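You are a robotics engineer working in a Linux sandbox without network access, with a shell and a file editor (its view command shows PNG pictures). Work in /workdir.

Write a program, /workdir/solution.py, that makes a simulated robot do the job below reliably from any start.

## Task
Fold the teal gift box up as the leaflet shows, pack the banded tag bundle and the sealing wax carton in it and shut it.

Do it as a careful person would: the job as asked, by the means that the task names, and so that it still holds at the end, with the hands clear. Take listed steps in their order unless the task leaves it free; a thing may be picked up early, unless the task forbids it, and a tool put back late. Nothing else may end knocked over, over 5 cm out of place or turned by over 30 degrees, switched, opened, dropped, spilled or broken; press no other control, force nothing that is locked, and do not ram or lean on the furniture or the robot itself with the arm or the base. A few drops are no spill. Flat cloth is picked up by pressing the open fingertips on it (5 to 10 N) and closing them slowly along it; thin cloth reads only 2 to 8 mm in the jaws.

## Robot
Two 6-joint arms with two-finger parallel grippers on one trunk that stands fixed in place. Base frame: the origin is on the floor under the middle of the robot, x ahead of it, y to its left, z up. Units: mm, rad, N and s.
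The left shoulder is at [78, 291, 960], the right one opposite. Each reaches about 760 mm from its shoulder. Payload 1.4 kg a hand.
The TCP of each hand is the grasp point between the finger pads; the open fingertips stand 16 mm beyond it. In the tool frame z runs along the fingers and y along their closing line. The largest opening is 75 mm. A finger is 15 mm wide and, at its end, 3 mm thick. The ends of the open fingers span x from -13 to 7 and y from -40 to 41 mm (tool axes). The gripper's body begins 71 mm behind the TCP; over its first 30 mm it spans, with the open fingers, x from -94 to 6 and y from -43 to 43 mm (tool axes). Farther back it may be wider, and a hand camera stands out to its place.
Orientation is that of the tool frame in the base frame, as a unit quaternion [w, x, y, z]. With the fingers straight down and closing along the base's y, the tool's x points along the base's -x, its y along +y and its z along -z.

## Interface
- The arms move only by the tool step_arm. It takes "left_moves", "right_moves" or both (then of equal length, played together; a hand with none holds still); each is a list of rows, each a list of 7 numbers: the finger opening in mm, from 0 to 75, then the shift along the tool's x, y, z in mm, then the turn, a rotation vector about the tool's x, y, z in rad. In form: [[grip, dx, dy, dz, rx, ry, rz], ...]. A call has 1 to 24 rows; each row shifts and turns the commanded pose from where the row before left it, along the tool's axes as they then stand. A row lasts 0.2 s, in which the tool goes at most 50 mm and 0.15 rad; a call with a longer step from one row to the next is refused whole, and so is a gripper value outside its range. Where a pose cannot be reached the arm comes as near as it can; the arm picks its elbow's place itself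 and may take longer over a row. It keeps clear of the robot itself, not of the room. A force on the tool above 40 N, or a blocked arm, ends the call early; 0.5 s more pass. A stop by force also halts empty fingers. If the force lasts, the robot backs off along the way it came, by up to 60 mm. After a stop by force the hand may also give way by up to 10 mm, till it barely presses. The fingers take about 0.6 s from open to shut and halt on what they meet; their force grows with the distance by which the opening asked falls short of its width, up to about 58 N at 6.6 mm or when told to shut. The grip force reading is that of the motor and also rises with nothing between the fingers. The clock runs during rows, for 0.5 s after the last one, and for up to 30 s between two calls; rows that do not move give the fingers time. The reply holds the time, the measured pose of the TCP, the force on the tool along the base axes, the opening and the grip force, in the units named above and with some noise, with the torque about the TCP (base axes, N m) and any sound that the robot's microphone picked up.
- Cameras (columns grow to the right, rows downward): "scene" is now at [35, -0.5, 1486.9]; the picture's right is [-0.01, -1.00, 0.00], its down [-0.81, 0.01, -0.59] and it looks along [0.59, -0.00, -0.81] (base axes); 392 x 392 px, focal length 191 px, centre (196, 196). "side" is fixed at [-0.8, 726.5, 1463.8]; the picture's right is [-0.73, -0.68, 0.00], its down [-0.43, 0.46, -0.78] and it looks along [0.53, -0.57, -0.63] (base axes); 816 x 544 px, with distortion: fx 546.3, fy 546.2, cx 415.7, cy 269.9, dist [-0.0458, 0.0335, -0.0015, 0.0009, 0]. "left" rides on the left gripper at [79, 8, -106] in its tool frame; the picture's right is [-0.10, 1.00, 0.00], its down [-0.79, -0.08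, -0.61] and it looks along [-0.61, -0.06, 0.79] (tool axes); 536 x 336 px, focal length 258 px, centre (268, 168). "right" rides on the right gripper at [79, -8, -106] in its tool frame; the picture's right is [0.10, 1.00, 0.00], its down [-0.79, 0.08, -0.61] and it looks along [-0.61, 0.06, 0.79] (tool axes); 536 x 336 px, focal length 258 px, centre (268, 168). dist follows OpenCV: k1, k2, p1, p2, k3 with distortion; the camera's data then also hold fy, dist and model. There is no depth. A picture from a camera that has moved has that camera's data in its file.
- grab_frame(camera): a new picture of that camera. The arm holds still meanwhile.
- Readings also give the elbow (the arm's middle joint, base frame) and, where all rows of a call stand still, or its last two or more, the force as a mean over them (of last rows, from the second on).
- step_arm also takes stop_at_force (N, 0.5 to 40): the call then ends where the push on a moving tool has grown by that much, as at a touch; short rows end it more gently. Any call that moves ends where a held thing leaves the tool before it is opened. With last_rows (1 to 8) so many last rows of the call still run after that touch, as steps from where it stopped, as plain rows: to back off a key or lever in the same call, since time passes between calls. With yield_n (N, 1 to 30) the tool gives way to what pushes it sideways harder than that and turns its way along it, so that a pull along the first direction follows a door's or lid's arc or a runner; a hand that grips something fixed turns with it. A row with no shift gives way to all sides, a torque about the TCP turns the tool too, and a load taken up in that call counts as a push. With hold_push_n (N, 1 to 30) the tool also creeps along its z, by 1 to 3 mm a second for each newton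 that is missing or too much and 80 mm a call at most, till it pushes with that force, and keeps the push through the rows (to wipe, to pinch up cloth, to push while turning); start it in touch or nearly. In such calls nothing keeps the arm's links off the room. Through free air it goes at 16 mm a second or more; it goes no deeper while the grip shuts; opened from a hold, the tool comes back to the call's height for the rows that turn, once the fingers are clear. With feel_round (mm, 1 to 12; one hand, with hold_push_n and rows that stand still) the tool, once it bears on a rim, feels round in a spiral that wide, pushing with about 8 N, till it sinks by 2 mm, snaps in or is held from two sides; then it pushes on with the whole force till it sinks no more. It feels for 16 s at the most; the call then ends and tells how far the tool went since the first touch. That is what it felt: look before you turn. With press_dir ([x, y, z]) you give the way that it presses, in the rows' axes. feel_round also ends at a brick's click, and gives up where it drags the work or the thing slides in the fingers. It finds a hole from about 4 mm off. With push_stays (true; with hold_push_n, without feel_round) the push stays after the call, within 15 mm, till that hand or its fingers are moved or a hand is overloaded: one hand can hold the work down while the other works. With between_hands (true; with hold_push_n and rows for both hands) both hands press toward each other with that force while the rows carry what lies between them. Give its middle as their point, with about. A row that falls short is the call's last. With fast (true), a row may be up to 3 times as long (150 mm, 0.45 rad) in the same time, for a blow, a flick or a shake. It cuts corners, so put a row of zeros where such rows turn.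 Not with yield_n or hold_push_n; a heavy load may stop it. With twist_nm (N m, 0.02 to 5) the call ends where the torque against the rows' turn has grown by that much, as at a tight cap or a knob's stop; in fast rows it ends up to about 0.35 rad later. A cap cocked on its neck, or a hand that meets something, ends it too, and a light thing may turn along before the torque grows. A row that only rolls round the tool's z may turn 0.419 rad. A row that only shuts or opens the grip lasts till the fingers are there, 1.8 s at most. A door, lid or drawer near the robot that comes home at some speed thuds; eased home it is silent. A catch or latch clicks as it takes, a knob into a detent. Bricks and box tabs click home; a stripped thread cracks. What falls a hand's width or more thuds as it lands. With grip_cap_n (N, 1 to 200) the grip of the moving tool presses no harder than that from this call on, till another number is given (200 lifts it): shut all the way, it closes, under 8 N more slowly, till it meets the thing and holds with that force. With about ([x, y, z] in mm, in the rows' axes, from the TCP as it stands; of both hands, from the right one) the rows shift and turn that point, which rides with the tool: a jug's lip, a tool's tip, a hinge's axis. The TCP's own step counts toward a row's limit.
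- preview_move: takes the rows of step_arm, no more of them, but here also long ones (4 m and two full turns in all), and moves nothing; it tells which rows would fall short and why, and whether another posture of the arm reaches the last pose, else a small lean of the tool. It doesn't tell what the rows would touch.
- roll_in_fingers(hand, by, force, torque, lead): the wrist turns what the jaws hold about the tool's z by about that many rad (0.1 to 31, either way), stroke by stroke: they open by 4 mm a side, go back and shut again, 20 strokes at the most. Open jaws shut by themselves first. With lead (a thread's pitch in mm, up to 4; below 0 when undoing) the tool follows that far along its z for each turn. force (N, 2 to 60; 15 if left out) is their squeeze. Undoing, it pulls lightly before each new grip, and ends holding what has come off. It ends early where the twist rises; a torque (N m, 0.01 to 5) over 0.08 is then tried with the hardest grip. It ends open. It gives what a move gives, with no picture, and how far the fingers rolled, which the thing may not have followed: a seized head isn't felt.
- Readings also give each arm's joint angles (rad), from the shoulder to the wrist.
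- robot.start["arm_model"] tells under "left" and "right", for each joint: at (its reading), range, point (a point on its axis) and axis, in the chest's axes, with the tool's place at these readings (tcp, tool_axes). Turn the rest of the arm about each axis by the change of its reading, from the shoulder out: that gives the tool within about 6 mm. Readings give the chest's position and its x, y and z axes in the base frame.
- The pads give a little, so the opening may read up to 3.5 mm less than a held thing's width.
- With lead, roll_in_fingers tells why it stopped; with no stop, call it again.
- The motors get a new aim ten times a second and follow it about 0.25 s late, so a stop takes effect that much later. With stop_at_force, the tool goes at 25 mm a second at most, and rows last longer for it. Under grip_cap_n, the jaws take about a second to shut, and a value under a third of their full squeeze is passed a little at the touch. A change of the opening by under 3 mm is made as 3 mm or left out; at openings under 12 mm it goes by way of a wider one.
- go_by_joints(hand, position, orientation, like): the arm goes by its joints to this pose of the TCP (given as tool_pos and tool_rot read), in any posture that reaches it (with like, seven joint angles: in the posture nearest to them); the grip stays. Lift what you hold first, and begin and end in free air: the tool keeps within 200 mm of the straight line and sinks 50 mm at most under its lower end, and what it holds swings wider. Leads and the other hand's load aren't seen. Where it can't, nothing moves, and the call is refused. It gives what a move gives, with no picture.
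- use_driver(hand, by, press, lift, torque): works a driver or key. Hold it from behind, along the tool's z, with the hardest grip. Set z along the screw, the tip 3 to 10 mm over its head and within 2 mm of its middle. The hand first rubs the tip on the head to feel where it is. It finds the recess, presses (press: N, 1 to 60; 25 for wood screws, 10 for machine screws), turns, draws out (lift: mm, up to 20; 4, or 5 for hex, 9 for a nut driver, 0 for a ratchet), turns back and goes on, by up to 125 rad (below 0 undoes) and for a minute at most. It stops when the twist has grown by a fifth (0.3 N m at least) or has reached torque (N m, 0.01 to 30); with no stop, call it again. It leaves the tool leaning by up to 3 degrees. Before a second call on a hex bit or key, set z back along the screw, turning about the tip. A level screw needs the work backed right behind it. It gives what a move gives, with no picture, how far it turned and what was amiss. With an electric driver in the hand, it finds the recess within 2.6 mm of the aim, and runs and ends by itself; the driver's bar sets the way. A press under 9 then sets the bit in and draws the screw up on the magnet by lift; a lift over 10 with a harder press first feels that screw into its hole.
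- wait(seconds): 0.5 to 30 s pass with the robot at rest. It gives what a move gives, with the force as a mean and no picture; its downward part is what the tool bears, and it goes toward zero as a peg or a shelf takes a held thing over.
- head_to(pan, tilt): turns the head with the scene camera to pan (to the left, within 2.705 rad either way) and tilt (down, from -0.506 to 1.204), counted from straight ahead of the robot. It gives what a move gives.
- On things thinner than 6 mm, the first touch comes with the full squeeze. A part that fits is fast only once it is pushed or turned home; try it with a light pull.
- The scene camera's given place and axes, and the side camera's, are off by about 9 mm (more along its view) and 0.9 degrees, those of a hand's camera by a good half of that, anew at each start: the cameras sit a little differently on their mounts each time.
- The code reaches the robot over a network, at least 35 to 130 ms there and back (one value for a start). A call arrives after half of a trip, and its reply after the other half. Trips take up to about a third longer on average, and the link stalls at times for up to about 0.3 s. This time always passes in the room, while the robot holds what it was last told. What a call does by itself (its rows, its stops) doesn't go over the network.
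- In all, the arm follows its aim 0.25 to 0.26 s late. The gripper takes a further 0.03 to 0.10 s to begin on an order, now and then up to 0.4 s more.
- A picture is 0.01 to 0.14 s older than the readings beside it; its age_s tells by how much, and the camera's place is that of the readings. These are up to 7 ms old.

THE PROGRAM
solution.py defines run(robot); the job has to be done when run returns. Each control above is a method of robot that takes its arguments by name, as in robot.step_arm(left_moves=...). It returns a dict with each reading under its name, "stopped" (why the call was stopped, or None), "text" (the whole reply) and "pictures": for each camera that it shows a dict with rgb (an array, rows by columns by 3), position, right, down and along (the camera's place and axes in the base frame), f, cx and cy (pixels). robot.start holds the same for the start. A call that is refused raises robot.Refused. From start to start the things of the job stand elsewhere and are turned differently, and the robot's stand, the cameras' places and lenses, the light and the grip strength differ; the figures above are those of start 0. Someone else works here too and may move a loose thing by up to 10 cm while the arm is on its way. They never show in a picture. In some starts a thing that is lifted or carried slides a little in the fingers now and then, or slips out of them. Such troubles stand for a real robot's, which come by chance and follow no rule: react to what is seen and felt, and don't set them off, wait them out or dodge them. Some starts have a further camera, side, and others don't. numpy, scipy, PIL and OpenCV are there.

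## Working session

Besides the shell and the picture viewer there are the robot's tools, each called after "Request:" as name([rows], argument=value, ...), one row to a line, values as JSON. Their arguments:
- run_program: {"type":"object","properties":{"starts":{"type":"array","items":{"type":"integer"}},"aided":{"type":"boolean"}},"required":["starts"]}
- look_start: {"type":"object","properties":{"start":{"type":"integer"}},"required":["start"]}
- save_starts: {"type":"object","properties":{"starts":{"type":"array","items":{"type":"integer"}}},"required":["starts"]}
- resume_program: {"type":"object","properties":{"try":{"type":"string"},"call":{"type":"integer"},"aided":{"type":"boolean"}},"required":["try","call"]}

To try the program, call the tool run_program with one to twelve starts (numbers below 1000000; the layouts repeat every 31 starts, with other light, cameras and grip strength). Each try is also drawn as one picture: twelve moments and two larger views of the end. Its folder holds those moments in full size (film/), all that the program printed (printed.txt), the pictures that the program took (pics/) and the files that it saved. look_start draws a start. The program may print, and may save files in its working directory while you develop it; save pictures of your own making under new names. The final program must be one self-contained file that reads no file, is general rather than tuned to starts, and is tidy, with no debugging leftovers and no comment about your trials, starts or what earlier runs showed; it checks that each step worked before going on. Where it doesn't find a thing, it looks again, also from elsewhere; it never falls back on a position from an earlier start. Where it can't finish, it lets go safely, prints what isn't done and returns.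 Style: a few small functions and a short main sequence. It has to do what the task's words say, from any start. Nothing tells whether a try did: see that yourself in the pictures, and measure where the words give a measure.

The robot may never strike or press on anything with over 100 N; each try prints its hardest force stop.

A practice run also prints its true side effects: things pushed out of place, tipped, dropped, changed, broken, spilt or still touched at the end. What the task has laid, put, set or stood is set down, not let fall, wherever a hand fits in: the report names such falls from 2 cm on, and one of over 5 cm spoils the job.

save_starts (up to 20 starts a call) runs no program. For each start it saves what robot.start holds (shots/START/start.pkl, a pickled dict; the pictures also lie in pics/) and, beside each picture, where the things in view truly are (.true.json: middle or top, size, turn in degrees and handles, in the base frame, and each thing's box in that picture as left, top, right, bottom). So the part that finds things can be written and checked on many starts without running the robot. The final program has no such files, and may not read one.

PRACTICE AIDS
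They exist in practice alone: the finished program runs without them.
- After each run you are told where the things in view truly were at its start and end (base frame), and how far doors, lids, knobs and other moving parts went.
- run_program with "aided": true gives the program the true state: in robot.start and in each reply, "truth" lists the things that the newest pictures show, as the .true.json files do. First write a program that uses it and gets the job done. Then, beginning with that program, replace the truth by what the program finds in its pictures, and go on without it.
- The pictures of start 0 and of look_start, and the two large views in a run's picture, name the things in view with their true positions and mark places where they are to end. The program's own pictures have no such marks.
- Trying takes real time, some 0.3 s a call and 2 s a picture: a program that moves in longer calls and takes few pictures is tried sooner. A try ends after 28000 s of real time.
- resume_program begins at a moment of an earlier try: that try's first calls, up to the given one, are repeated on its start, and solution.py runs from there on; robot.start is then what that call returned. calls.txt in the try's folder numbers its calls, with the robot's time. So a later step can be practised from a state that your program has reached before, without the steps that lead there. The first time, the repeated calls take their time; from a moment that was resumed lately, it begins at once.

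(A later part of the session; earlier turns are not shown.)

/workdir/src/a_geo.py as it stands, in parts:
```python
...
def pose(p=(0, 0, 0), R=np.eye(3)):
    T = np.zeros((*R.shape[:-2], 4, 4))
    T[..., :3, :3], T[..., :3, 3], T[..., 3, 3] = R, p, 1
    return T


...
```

View /workdir/v/a.png

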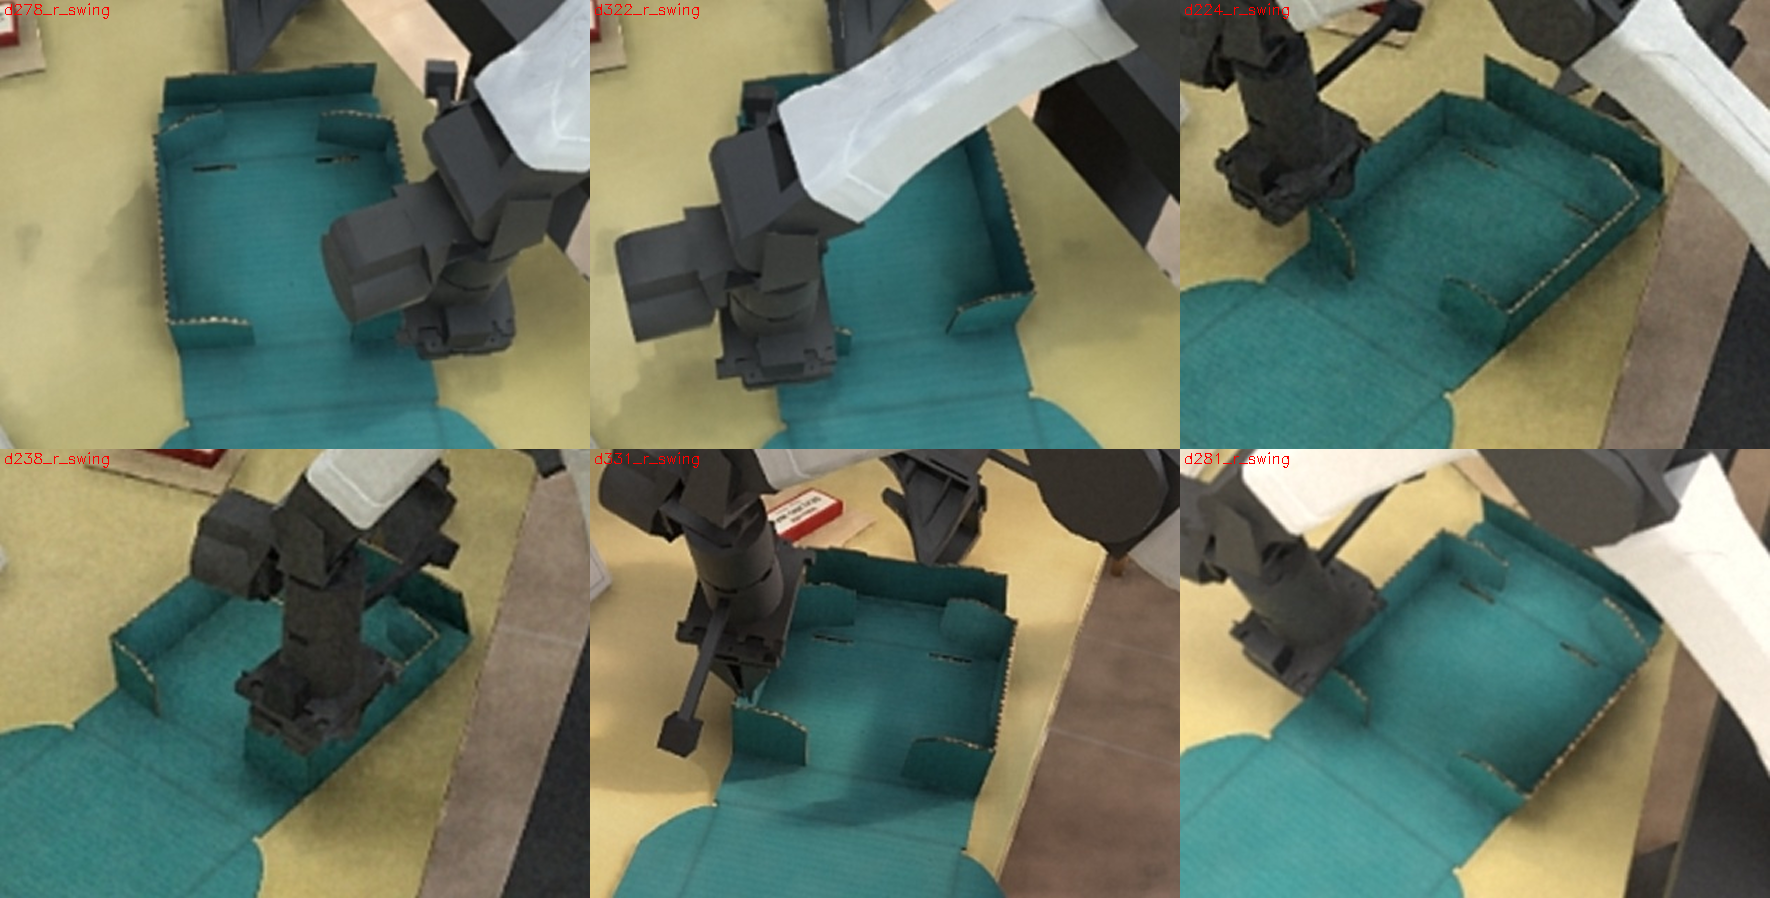

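```bash
cd /workdir
cat dev/res.py; sed -n '/^GUESSES/,$p' src/c_see.py
```

```text
import os; os.environ['OMP_NUM_THREADS']=os.environ['OPENBLAS_NUM_THREADS']='1'
import sys,time,pickle; sys.path.insert(0,'/workdir/dev'); from rsim import *
np.set_printoptions(precision=1,suppress=True,linewidth=170)
sp=((22,76),(76,20),(50,42),(57,32),(37,60),(80,6),(7,85))
PP=np.array([(395,92,-13,0),(383,118,5,-10),(393,160,4,-20),(500,118,15,-30),(422,205,5,-40),(415,148,-2,-20),(455,123,33,-30),(398,150,-7,-20),(360,120,10,0),(440,90,0,-10)],float)
def wide(n,seed,**kw):
    S=scen(n,seed,sp); r=np.random.default_rng(seed+1); ln=lambda m,s:m*np.exp(s*r.normal(size=n))
    S['f0']=r.uniform(43,52,n); S['e0']=r.uniform(75,84,n); S['s0']=r.uniform(79,81,n); S['place']=PP[(k:=r.integers(0,len(PP),n)),:3]; S['pit']=PP[k,3]
    S['mu']=ln(.45,.14); S['muf']=ln(.97,.2); S['cf']=ln(2,1); S['cc']=ln(.2,.8); S['kb']=ln(1.4,.5); S['k4']=ln(1e5,.3); S['kv']=ln(3,.2); S['yv']=ln(16.5,.15)
    S['k']=np.stack([ln(m,.13) for m in(.36,2.15,2.15,1,1,1,1)],1)*ln(1,.08)[:,None]; S['st']*=1.1; S['dx']=r.normal(-.5,3,n); S['dz']=r.normal(1.5,3,n); S['gain']=ln(1.05,.12)
    kw={**{k:float(v) for k,v in (a.split('=') for a in sys.argv if '=' in a)},**kw}
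    if 'e0' in kw: S['e0']+=kw.pop('e0')-80
    for k,v in kw.items(): S[k]=S[k]*0+v
    return S
def reward(o,W):
    e=o[-1]; tot=e[:,1]+e[:,2]; c=lambda x:np.clip(x,0,1); ears=(np.maximum(e[:,4],e[:,6])<97)
    return good(o)+.3*c((e[:,1]-35)/30)*(tot>150)+.4*c((tot-110)/65)*ears+.2*ears+.2*c((e[:,5]-80)/8)*ears-.02*np.maximum(abs(W[:,:,4])-7,0).sum(1)-.02*np.maximum(-W[:,:,5]-10,0).sum(1)-.02*np.maximum(o[:,:,8].max(0)-42,0)
def expand(L,pauses):
    """L (...,K,8): x z tilt w in down gx gz"""
    x,z,t,w,i,d,gx,gz=np.moveaxis(L,(-1,-2),(0,1)); o=0*x[0]; R=[(x[0]-20,z[0]+2,t[0],o+75,o,o,o+32,o,o,o)]; K=len(x)
    for k in range(K):
        R.append((x[k],z[k],t[k],w[k],i[k],-d[k],o+(32 if k<K-3 else 58),o+.6,o,o))
        if k in pauses: R.append((*R[-1][:7],o+.6,gx[k],gz[k]))
    return np.moveaxis(np.array(R),(0,1),(-2,-1))
if __name__=='__main__':
    name=sys.argv[1]; L,pauses,top=pickle.load(open(f'/tmp/es_{name}.pkl','rb')); L=np.array(L,float); r=np.random.default_rng(int(time.time())); K=len(L); t0=time.time()
    sig=np.zeros((K,8)); sig[:,:6]=(2,2,3,2.5,1,1); sig[-4:,3]=0; sig[-4:,0]=0; sig[-3:,2]=1.5; sig[0,3:6]=0; sig[list(pauses),6:]=.15*(L[list(pauses),6:].any())
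    sm=np.exp(-.5*((np.arange(K)[:,None]-np.arange(K))/.8)**2); sm/=norm(sm,axis=1)[:,None]; m=0; g=0
    while time.time()-t0<float(sys.argv[2]):
        n=140; S=wide(n,r.integers(1e9)); S={k:np.concatenate([v,v]) for k,v in S.items()}; E=sm@r.normal(size=(n,K,8)); Ls=L+np.concatenate([E,-E])*sig
        Ls[...,3]=np.clip(Ls[...,3],0,75); Ls[...,2]=np.minimum(Ls[...,2],top+3); Ws=expand(Ls,pauses)
        T,o,ts=simulate(Ws,S,.06); R=np.nan_to_num(reward(o,Ws)); gr=((R[:n]-R[n:])[:,None,None]*E).mean(0)/2; m=.6*m+gr
        L=L+1.3*m*sig; L[:,3]=np.clip(L[:,3],0,75); L[:,2]=np.minimum(L[:,2],top); g+=1
        if g%8==1: print(g,round(R.mean(),2),round(good(o).mean(),2),end='; ',flush=True)
        pickle.dump((L,pauses,top),open(f'/tmp/es_{name}.pkl','wb'))
    print(); print(L); report(expand(L,pauses),wide(350,1),sp)
GUESSES = {('front', 'top', 'inner'): [(90, 85, 95)] + [(front, share * roll, (1 - share) * roll) for front, roll, share in
                                                       product(range(0, 57, 8), range(52, 101, 12), (.2, .8))],
           ('back', 'lid'): list(product(range(0, 91, 9), repeat=2)),
           **{(name,): [(angle,) for angle in range(24, 97, 6)] for name in CREASES if name.startswith(('near', 'far'))}}


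class Fit:
    """Fits the box to one picture. z holds a nudge of its pose in the camera's frame, then the changes of the angles."""

    def __init__(self, picture, T, angles, spread):
        self.picture, self.T, self.angles, self.spread, self.prior = picture, T, angles, spread, inv(spread)

    def state(self, z):
        return nudge(z[:6]) @ self.T, dict(zip(CREASES, self.angles + z[6:]))

    def agreement(self, z, wanted=PANELS, reach=3):
        """How many rim points are met, and how many should be in view."""
        X, directions, _ = visible_rim(self.picture, *self.state(z), wanted)
        pixels, normals, _ = rim_in_picture(self.picture, X, directions)
        return np.nansum(np.exp(-(teal_ends(self.picture, pixels, normals, reach) / (.6 * reach)) ** 2)) if len(X) else 0, len(X)

    def score(self, z, wanted=PANELS):
        met, seen = self.agreement(z, wanted)
        return met - .4 * seen - .5 * z @ self.prior @ z

    def refine(self, z, reaches):
        """Draws the rim to the nearest ends of teal within a shrinking reach; gives z and its information matrix."""
        information = self.prior
        for reach in reaches:
            T, angles = self.state(z)
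            X, directions, panels = visible_rim(self.picture, T, angles)
            if len(X) < 10:
                break
            pixels, normals, G = rim_in_picture(self.picture, X, directions)
            J, frames = np.c_[G, np.cross(X - z[:3], G), CARRIES[panels]], panel_frames(angles)
            for i, name in enumerate(CREASES):
                M, (_, point, axis, _) = T @ frames[name], PANELS[name]
                J[:, 6 + i] *= np.radians((X - apply(M, (*point, 0))) @ np.cross(np.eye(3), M[:3, :2] @ axis).T * G).sum(1)
            offsets = teal_ends(self.picture, pixels, normals, reach)
            ok = np.isfinite(offsets)
            step, information = robust_step(J[ok], offsets[ok], self.prior, self.prior @ z, max(reach / 4, .7))
            z = z + step
            z[6:] = np.maximum(z[6:], -self.angles - 6)
        return z, information

    def scan(self, z):
        """Tries each doubtful crease at all its likely angles."""
        for i, name in enumerate(CREASES):
            spread, unit = np.sqrt(self.spread[6 + i, 6 + i]), np.arange(len(z)) == 6 + i
            if spread > 2.5:
                carried = [other for other in PANELS if name in lineage(other)]
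                trials = np.r_[z[6 + i], np.linspace(-2.8, 2.8, min(int(3 * spread), 45)) * spread]
                z = max((np.where(unit, max(turn, -self.angles[i]), z) for turn in trials), key=lambda t: self.score(t, carried))
        return z

    def surprises(self, z, fixed):
        """The folded creases that are plainly not where z has them, with the angles that suit the picture best."""
        found = {}
        for names, guesses in GUESSES.items():
            numbers, carried = [CREASES.index(name) for name in names], [other for other in PANELS if names[0] in lineage(other)]
            now, units = (self.angles + z[6:])[numbers], np.eye(len(z))[6:][numbers]
            met, seen = self.agreement(z, carried) if now.sum() > (45 if 'top' in names else 10) and names[0] not in fixed else (0, 0)
            if met >= (.5 if len(names) == 1 else .7) * seen - 2:
                continue
            loose, reach = Fit(self.picture, self.T, self.angles, self.spread + 40 ** 2 * units.T @ units), 4 if self.picture['name'] == 'scene' else 12
            trials = sorted((z + (guess - now) @ units for guess in guesses), key=lambda trial: vec(-1, .5) @ self.agreement(trial, carried, reach))
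            best = max((loose.refine(trial, (reach, reach * 2 // 3 + 1, 4, 3))[0] for trial in trials[:2 * len(names)]), key=loose.score)
            met, seen = self.agreement(best, carried)
            if loose.score(best) > loose.score(z) + 5 and met > .5 * seen - 2:
                found.update(zip(names, (self.angles + best[6:])[numbers]))
                z = best
        return found

    def solve(self):
        """The best z of up to a few beginnings, with its information matrix."""
        X = visible_rim(self.picture, *self.state(np.zeros(len(self.spread))))[0]
        X = X if len(X) else self.T[None, :3, 3]
        moves = np.array([np.c_[np.eye(3), np.cross(np.eye(3), p).T] * self.picture['f'] / max(p[2], 60) for p in X[::10]])[:, :2]
        reach = np.clip(2.5 * np.sqrt((moves @ self.spread[:6, :6] * moves).sum(2).max(1)).mean(), 8, 50)
        reaches, root, chance, found = [int(r) for r in np.geomspace(reach, 4, 6)], np.linalg.cholesky(self.spread), np.random.default_rng(0), []
        for attempt in range(5):
            z = self.refine(root @ chance.normal(size=len(root)) * (attempt > 0), reaches)[0]
            found.append(self.refine(self.scan(z), (6, 4, 3, 3)))
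            met, seen = self.agreement(found[-1][0])
            if met > .72 * seen:
                break
        return max(found, key=lambda fit: self.score(fit[0]))


class Belief:
    """A Kalman filter over the errors of both arms and of the scene camera, the box's place and its creases' angles."""
    ARM = {LEFT: 0, RIGHT: 27}
    SCENE, PLACE, ANGLE = 54, 60, 63
    LOCAL = [1.2] * 3 + [.005] * 3

    def __init__(self, mounts):
        arm = [.035] * 6 + [.003, .003, .008] + [2] * 3 + [.015] * 3 + [3] * 3 + [.008] * 3 + self.LOCAL
        spread = vec(*arm, *arm, 7, 7, 12, .015, .015, .015, 100, 100, 30, *[.3] * len(CREASES))
        self.x, self.P, self.mounts, self.fixed = np.zeros(len(spread)), np.diag(spread ** 2), mounts, ()

    def errors(self, hand, x=None):
        """An arm's joint offsets, sag, tool error (with what is peculiar to this posture) and base error."""
        e = (self.x if x is None else x)[self.ARM[hand]:]
        sag = np.eye(3, 6, 1) * e[6:9, None]
        return e[:6], sag, nudge(e[9:15] + e[21:27]), pose(SHOULDER[hand]) @ nudge(e[15:21]) @ pose(-SHOULDER[hand])

    def tool(self, hand, q, x=None):
        """Where the tool truly is at these joint readings."""
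        offsets, sag, tool, base = self.errors(hand, x)
        return base @ forward(hand, q + offsets + weight_torques(hand, q) @ sag) @ tool

    def joints(self, hand, T):
        """The joint readings at which the tool truly has that pose."""
        offsets, sag, tool, base = self.errors(hand)
        q = backward(hand, inv(base) @ T @ inv(tool)) - offsets
        return q - weight_torques(hand, q) @ sag

    def camera(self, picture, x=None):
        x = self.x if x is None else x
        if picture['name'] == 'scene':
            return camera_pose(picture) @ nudge(x[self.SCENE:self.PLACE])
        return self.tool(picture['name'], picture['joints'], x) @ self.mounts[picture['name']]

    @property
    def place(self):
        return self.x[self.PLACE:self.ANGLE]

    def box(self, x=None):
        return flat_pose(*(self.x if x is None else x)[self.PLACE:self.ANGLE])

    def angles(self):
        return dict(zip(CREASES, self.x[self.ANGLE:]))

    def doubt(self, name):
        return np.sqrt(self.P.diagonal()[self.ANGLE + CREASES.index(name)])

    def assume(self, first, values, spreads):
        for i, (value, spread) in enumerate(zip(values, spreads), first):
            self.P[i, :] = self.P[:, i] = 0
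            self.x[i], self.P[i, i] = value, spread ** 2

    def expect(self, name, angle, spread):
        self.assume(self.ANGLE + CREASES.index(name), [angle], [spread])

    def new_posture(self, hand):
        self.assume(self.ARM[hand] + 21, np.zeros(6), self.LOCAL)

    def loosen(self, names, spread):
        for name in names:
            self.expect(name, self.angles()[name], np.hypot(self.doubt(name), spread))

    def unsettle(self, shift, turn):
        """The box may have moved by about so much, and its creases may have crept."""
        loose, creep = np.arange(self.PLACE, len(self.x)), [.02 * abs(a) * (name not in self.fixed) + .1 for name, a in self.angles().items()]
        self.P[loose, loose] += vec(shift, shift, turn, *creep) ** 2

    def learn(self, measure, value, spread):
        """Takes in that measure(x) is about `value`."""
        now = measure(self.x)
        H = np.array([(measure(self.x + 1e-4 * unit) - now) / 1e-4 for unit in np.eye(len(self.x))])
        gain = self.P @ H / (H @ self.P @ H + spread ** 2)
        self.x, self.P = self.x + gain * (value - now), self.P - np.outer(gain, H @ self.P)

    def see(self, picture, wary=True):
        """Takes in a picture if the box in it is about as believed, and tells whether it was."""
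        T = inv(self.camera(picture)) @ self.box()

        def change(x):
            D = inv(self.camera(picture, x)) @ self.box(x) @ inv(T)
            return np.r_[D[:3, 3], rotvec(D[:3, :3] * 1.) if abs(D[:3, :3] - np.eye(3)).max() > 1e-3 else (D[2, 1], D[0, 2], D[1, 0]), (x - self.x)[self.ANGLE:]]

        A = np.array([change(self.x + 1e-4 * unit) / 1e-4 for unit in np.eye(len(self.x))]).T
        spread = A @ self.P @ A.T + np.diag(vec(.3, .3, .4, .0012, .0012, .002, *[.01] * len(CREASES)) ** 2)
        fit = Fit(picture, T, self.x[self.ANGLE:], spread)
        z, information = fit.solve()
        met, seen = fit.agreement(z)
        surprises = fit.surprises(z, self.fixed) if wary and met > .3 * seen else {}
        for name, angle in surprises.items():
            self.expect(name, angle, 4)
        if surprises:
            return self.see(picture, False)
        if met < max(12, .5 * seen):
            return False
        gain = self.P @ A.T @ fit.prior
        x = self.x + gain @ z
        self.x, self.P = x + gain @ (A @ (x - self.x) - change(x)), self.P - gain @ (spread - inv(information)) @ gain.T
        return True
```

```bash
cd /workdir; wc -l src/*.py
```

```text
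   198 src/a_geo.py
    89 src/b_box.py
   312 src/c_see.py
   297 src/d_move.py
    99 src/e_find.py
   281 src/f_plan.py
   187 src/g_fold.py
   126 src/h_front.py
   194 src/i_pack.py
   164 src/j_shut.py
    85 src/k_main.py
  2032 total
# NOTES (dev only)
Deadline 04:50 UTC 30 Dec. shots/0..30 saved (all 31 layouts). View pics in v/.
```

```bash
cd /workdir; cat src/b_box.py src/h_front.py
```

```text
# ---------------------------------------------------------------- the blank

HALF = 1.4          # half the card's thickness
SET = .55           # the share of a fold that a crease keeps


def mirrored(outline):
    return [(-u, v) for u, v in outline][::-1]


def make_panels():
    """For each panel: its parent, a point of its crease, the crease's direction and its outline, all lying flat."""
    def both(half):
        return half + mirrored(half)
    panels = {'base': (None, None, None, both([(94, -86.6), (94, 86.6)])),
              'front': ('base', (0, -86.6), (-1, 0), both([(95, -137.6), (95, -86.6)])),
              'top': ('front', (0, -137.6), (-1, 0), both([(91.5, -144.3), (91.5, -137.6)])),
              'inner': ('top', (0, -144.3), (-1, 0), both([(88, -192), (91, -144.3)])),
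              'back': ('base', (0, 86.6), (1, 0), both([(94, 86.6), (94, 137.6)])),
              'lid': ('back', (0, 137.6), (1, 0), both([(89.6, 137.6), (89.6, 300.6)])),
              'flap': ('lid', (0, 300.6), (1, 0), both([(85, 300.6), (73, 343)]))}
    ear = [(98, 83.3), (143.3, 83.3), (143.3, 121), (133.5, 141.3), (98, 141.3)]
    wing = [(89.6, 144), (101, 148), (113, 159), (124, 175), (132.5, 192), (132.5, 277), (89.6, 294)]
    for side, s, put in (('far', 1, list), ('near', -1, mirrored)):
        panels[side] = ('base', (94 * s, 0), (0, -s), put([(94, -83.3), (145.2, -83.3), (145.2, 83.3), (94, 83.3)]))
        panels[side + ' front ear'] = (side, (0, -83.3), (-1, 0), put([(u, -v) for u, v in ear][::-1]))
        panels[side + ' back ear'] = (side, (0, 83.3), (1, 0), put(ear))
        panels[side + ' wing'] = ('lid', (89.6 * s, 0), (0, -s), put(wing))
        panels[side + ' tab'] = ('inner', (0, -192), (-1, 0), put([(35, -195), (66, -195), (67.5, -192), (33.5, -192)]))
    return panels


PANELS = make_panels()
CREASES = [name for name in PANELS if name != 'base' and 'tab' not in name]


def panel_frames(angles):
    """For each panel the pose that takes its flat outline (at z = 0) to its place in the box's frame."""
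    frames = {'base': pose((0, 0, HALF))}
    for name, (parent, point, axis, _) in PANELS.items():
        if parent:
            R, p = rot(np.radians(angles.get(name, 0)) * vec(*axis, 0)), vec(*point, 0)
            frames[name] = frames[parent] @ pose(p - R @ p, R)
    return frames


def lineage(name):
    return [] if name == 'base' else [name] + lineage(PANELS[name][0])


def raised(points, z=0.):
    return np.c_[np.asarray(points, float)[:, :2], np.full(len(points), z)]


def edge_lines(outline):
    corners = np.array(outline, float)
    runs = np.roll(corners, -1, 0) - corners
    normals = np.c_[runs[:, 1], -runs[:, 0]] / norm(runs, axis=1)[:, None]
    return normals.T, (corners * normals).sum(1)


EDGES = {name: edge_lines(panel[3]) for name, panel in PANELS.items()}


def rim_samples(outline, step=5):
    """Points (u, v) along an outline, each with the outline's direction there and whether the card is cut there."""
    corners, samples = np.array(outline, float), []
    for a, b in zip(corners, np.roll(corners, -1, 0)):
        n, run = int(round(norm(b - a) / step)), (b - a) / norm(b - a)
        for point in a + (b - a) * (np.arange(n)[:, None] + .5) / n:
            beside = point + (run[1], -run[0])
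            samples.append((*point, *run, not any((beside @ normals < levels).all() for normals, levels in EDGES.values())))
    return np.array(samples)


RIMS = {name: rim_samples(panel[3]) for name, panel in PANELS.items()}


def panel_gap(balls, frames, name):
    """The distance between some balls and a panel, in the box's frame."""
    local, (normals, levels) = (balls[..., :3] - frames[name][:3, 3]) @ frames[name][:3, :3], EDGES[name]
    beside = np.maximum((local[..., :2] @ normals - levels).max(-1), 0)
    return (np.hypot(beside, np.maximum(abs(local[..., 2]) - HALF, 0)) - balls[..., 3]).min(-1)


def box_gap(balls, frames, skip=()):
    return np.min([panel_gap(balls, frames, name) for name in ('base', *CREASES) if name not in skip], 0)


# ---------------------------------------------------------------- the front wall

FRONT = ('front', 'top', 'inner')
LOCKED = {'near': 90, 'far': 90, 'near front ear': 90, 'far front ear': 90, 'front': 90, 'top': 86, 'inner': 94}

# Strokes of two open, leaning fingers, 0.6 s a line: the lower fingertip's place (inward from the front crease, and up),
# the hand's tilt, its opening, and its push inward and down.
RAISE = [(-88, -1, 54, 75, 0, 1), (-70, -1, 54, 75, .5, 1), (-52, -1, 54, 75, 1.5, 1), (-40, 6, 54, 75, 2, 0), (-28, 16, 52, 75, 2.5, -1),
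         (-14, 24, 50, 75, 3.5, -1.5), (-1, 27, 48, 75, 5, -1)]
# The roll, in legs. The wall is let out a little while the hand bears down, so that the ears sink and don't slip away.
ROLL = [[(-18.6, 21, 48, 75, 0, 0), (-7.2, 24.2, 51, 75, 1.8, -1.6), (-.8, 25, 43, 75, 3.4, -2)],
        [(.6, 25, 36, 55, 5.3, -.4), (-.7, 21.4, 36, 46, 4, 2.8)],
        [(-10, 20, 41, 45, 1, 6.4), (-16, 20, 37, 41.5, 1.8, 8.3)],
        [(-14.3, 20, 28, 36, 2.7, 7.9), (-8.2, 19, 10.5, 34, 3.8, 6.2)],
        [(-3.4, 21, 3, 29, 5.5, 5.7), (1.3, 19.4, 2, 25, 5, 4.4), (-1.4, 14, 11.5, 0, 3.3, 4.2)],
        [(-1.4, 19, 13, 0, 3, 4), (-1.4, 24.6, 2.5, 0, 3, 5), (-1.4, 19, -9, 0, 1.2, 4.8)]]


def front_move(rig, side, rolling=True):
    """The lower of two leaning fingers pushes the front wall up while a side wall is held upright.
    In the roll, the upper finger then turns the inner wall down over the ears."""
    def build(**option):
        at = across((0, -86.6), 90, **option)

        def stroke(*lines):
            return [at(x, z + HALF, tilt, width, -1, (inward, -down), grip=width * (width > 14))
                    for a, b in zip(lines, lines[1:]) for x, z, tilt, width, inward, down in np.linspace(a, b, 4)[1:]]
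        above, ready = at(-86, 64, 52, 75, -1), (-39, 23, 48, 75, 0, 0)
        out = [at(-14, 24, 48, 75, -1, pace=20), at(-45, 26, 48, 75, -1), at(-76, 34, 52, 75, -1), above]
        if not rolling:
            swing = stroke((-92, 8, 54, 75, 0, 0), *RAISE)
            return dict(above=[above], near=[at(-96, 45, 54, 75, -1), at(-92, 8, 54, 75, -1, pace=20)], low=swing[:9],
                        swing=swing[9:] + still(swing[-1], 9), out=out)
        legs = {k: stroke(before[-1], *leg) for k, (before, leg) in enumerate(zip([[ready], *ROLL], ROLL))}
        return {'above': [above], 'near': [at(-78, 26, 50, 75, -1), at(*ready[:4], -1, pace=20)], **legs, 'out': out,
                'free': [*still(at(3, 19, 0, 44), 2), at(3, 76, 0, 44)]}
    folds = {**dict.fromkeys(('above', 'near', 'low', 'out'), {'front': 45 if rolling else 15, 'top': 45, 'inner': 45}),
             **dict.fromkeys((0, 'swing'), {**LOCKED, 'top': 45, 'inner': 45}), **dict.fromkeys((1, 2, 3, 4, 5, 'free'), LOCKED)}
    return Move(rig, RIGHT, build, ('base', *FRONT), folds, pinch_move(rig, LEFT, 20, ((0, 20, 40), 0), (0,), [side]),
                along=((0, -12, 12), .001), pitch=(range(-40, 41, 10), .002), flip=FLIPS)


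def click_move(rig, along=0):
    def build(flip, pitch, lean):
        aim = Aim((along, -83.3, 54 + 7.5 * abs(sin(pitch))), hand_axes(180 * flip, lean, 0, pitch), 36, push=(0, 0, -24), pace=8)
        return dict(above=[aim.eased(0, 0, 28)], press=landing(aim) + still(aim, 4),
                    harder=still(aim.but(push=(0, 0, -31)), 4), free=[aim.eased(), aim.eased(0, 0, 28)])
    return Move(rig, LEFT, build, CREASES, flip=FLIPS, pitch=PITCHES, lean=(range(-20, 21, 10), .004))


def see_front_open(rig, move):
    """Takes both hands off a front wall that has sprung back; the side that was held stays upright."""
    move.do('out', grip_cap_n=200) or move.do('out')
    move.holder.let_go()
    held, other = (SIDES[move.holder.option['side'] * s] for s in (1, -1))
    expect_all(rig, {'near front ear': 79, 'far front ear': 79, held: 81}, 4)
    rig.belief.expect(other, 77, 6)
    rig.belief.expect('front', 49, 6)
    expect_bent(rig, 'top', 92, 8)
    sight(rig, RIGHT, 6, 3)


def raise_front(rig, side):
    """Stands the front wall up against the ears, so that its crease keeps it half up."""
    move = front_move(rig, side, False)
    move.begin()
    move.do('above', 'near', 'low', 'swing', brace=.7, grip_cap_n=200)
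    see_front_open(rig, move)


def roll_over(rig, side):
    """Turns the inner wall down, steering the soft arm by where its lower fingertip has got to; tells whether the wall stays."""
    move, trim = front_move(rig, side), np.zeros(3)
    move.begin()
    move.do('above', 'near', grip_cap_n=32)
    for leg in range(len(ROLL)):
        end = move.aims[leg][-1]
        move.aims[leg] = [aim.shifted(*trim) for aim in move.aims[leg]]
        move.do(leg, brace=.7, grip_cap_n=32 if leg < len(ROLL) - 1 else 200)
        width = rig.arms[RIGHT].width
        off = rig.off_aim(RIGHT, end.but(point=(0, np.copysign(width / 2, end.point[1]), TIP))) * (0, 1, 1)
        trim -= (0, .4, .55) * np.clip(off, -15, 15)
        if off[2] > 22 or leg == 4 and width > 31:
            break
    if not 6 < width < 14:
        move.aims['out'].insert(0, move.aims[leg][-1].eased().but(grip=min(width + 20, 75)))
        see_front_open(rig, move)
        return False
    move.let_go()
    move.holder.let_go()
    expect_all(rig, LOCKED, 4)
    sight(rig, RIGHT, 6, 3)
    return rig.belief.angles()['front'] > 78 and bent(rig, 'top') > 155


def click_home(rig):
    """Presses on the top of the front wall till both tabs have clicked into the base."""
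    for attempt, along in enumerate((0, -45, 45)):
        if rig.heard.count('click') < 2:
            move = click_move(rig, along)
            move.begin()
            move.do('above', 'press', *['harder'] * (attempt > 0), 'free') or move.let_go()
            sight(rig, move.hand)
    return 'click' in rig.heard


def front_moves(rig):
    return [front_move(rig, side) for side in SIDES]


def lock_front(rig):
    """Each stroke tips the side that is not held outward, so the sides are held in turn."""
    rig.heard, side = '', 0
    for attempt in range(9):
        fold(rig, 'front', lambda: front_moves(rig))
        make_room(rig, front_moves(rig), enough=.02 - .01 * attempt)
        side = -side or min(SIDES, key=lambda one: front_move(rig, one).fitness(rig.belief.place[None])[0])
        if not attempt or rig.belief.angles()['front'] < 37:
            raise_front(rig, side)
        elif roll_over(rig, side) and click_home(rig):
            expect_all(rig, LOCKED, 1)
            rig.belief.fixed = tuple(LOCKED)
            return
    raise Trouble("the inner wall does not lock")
```

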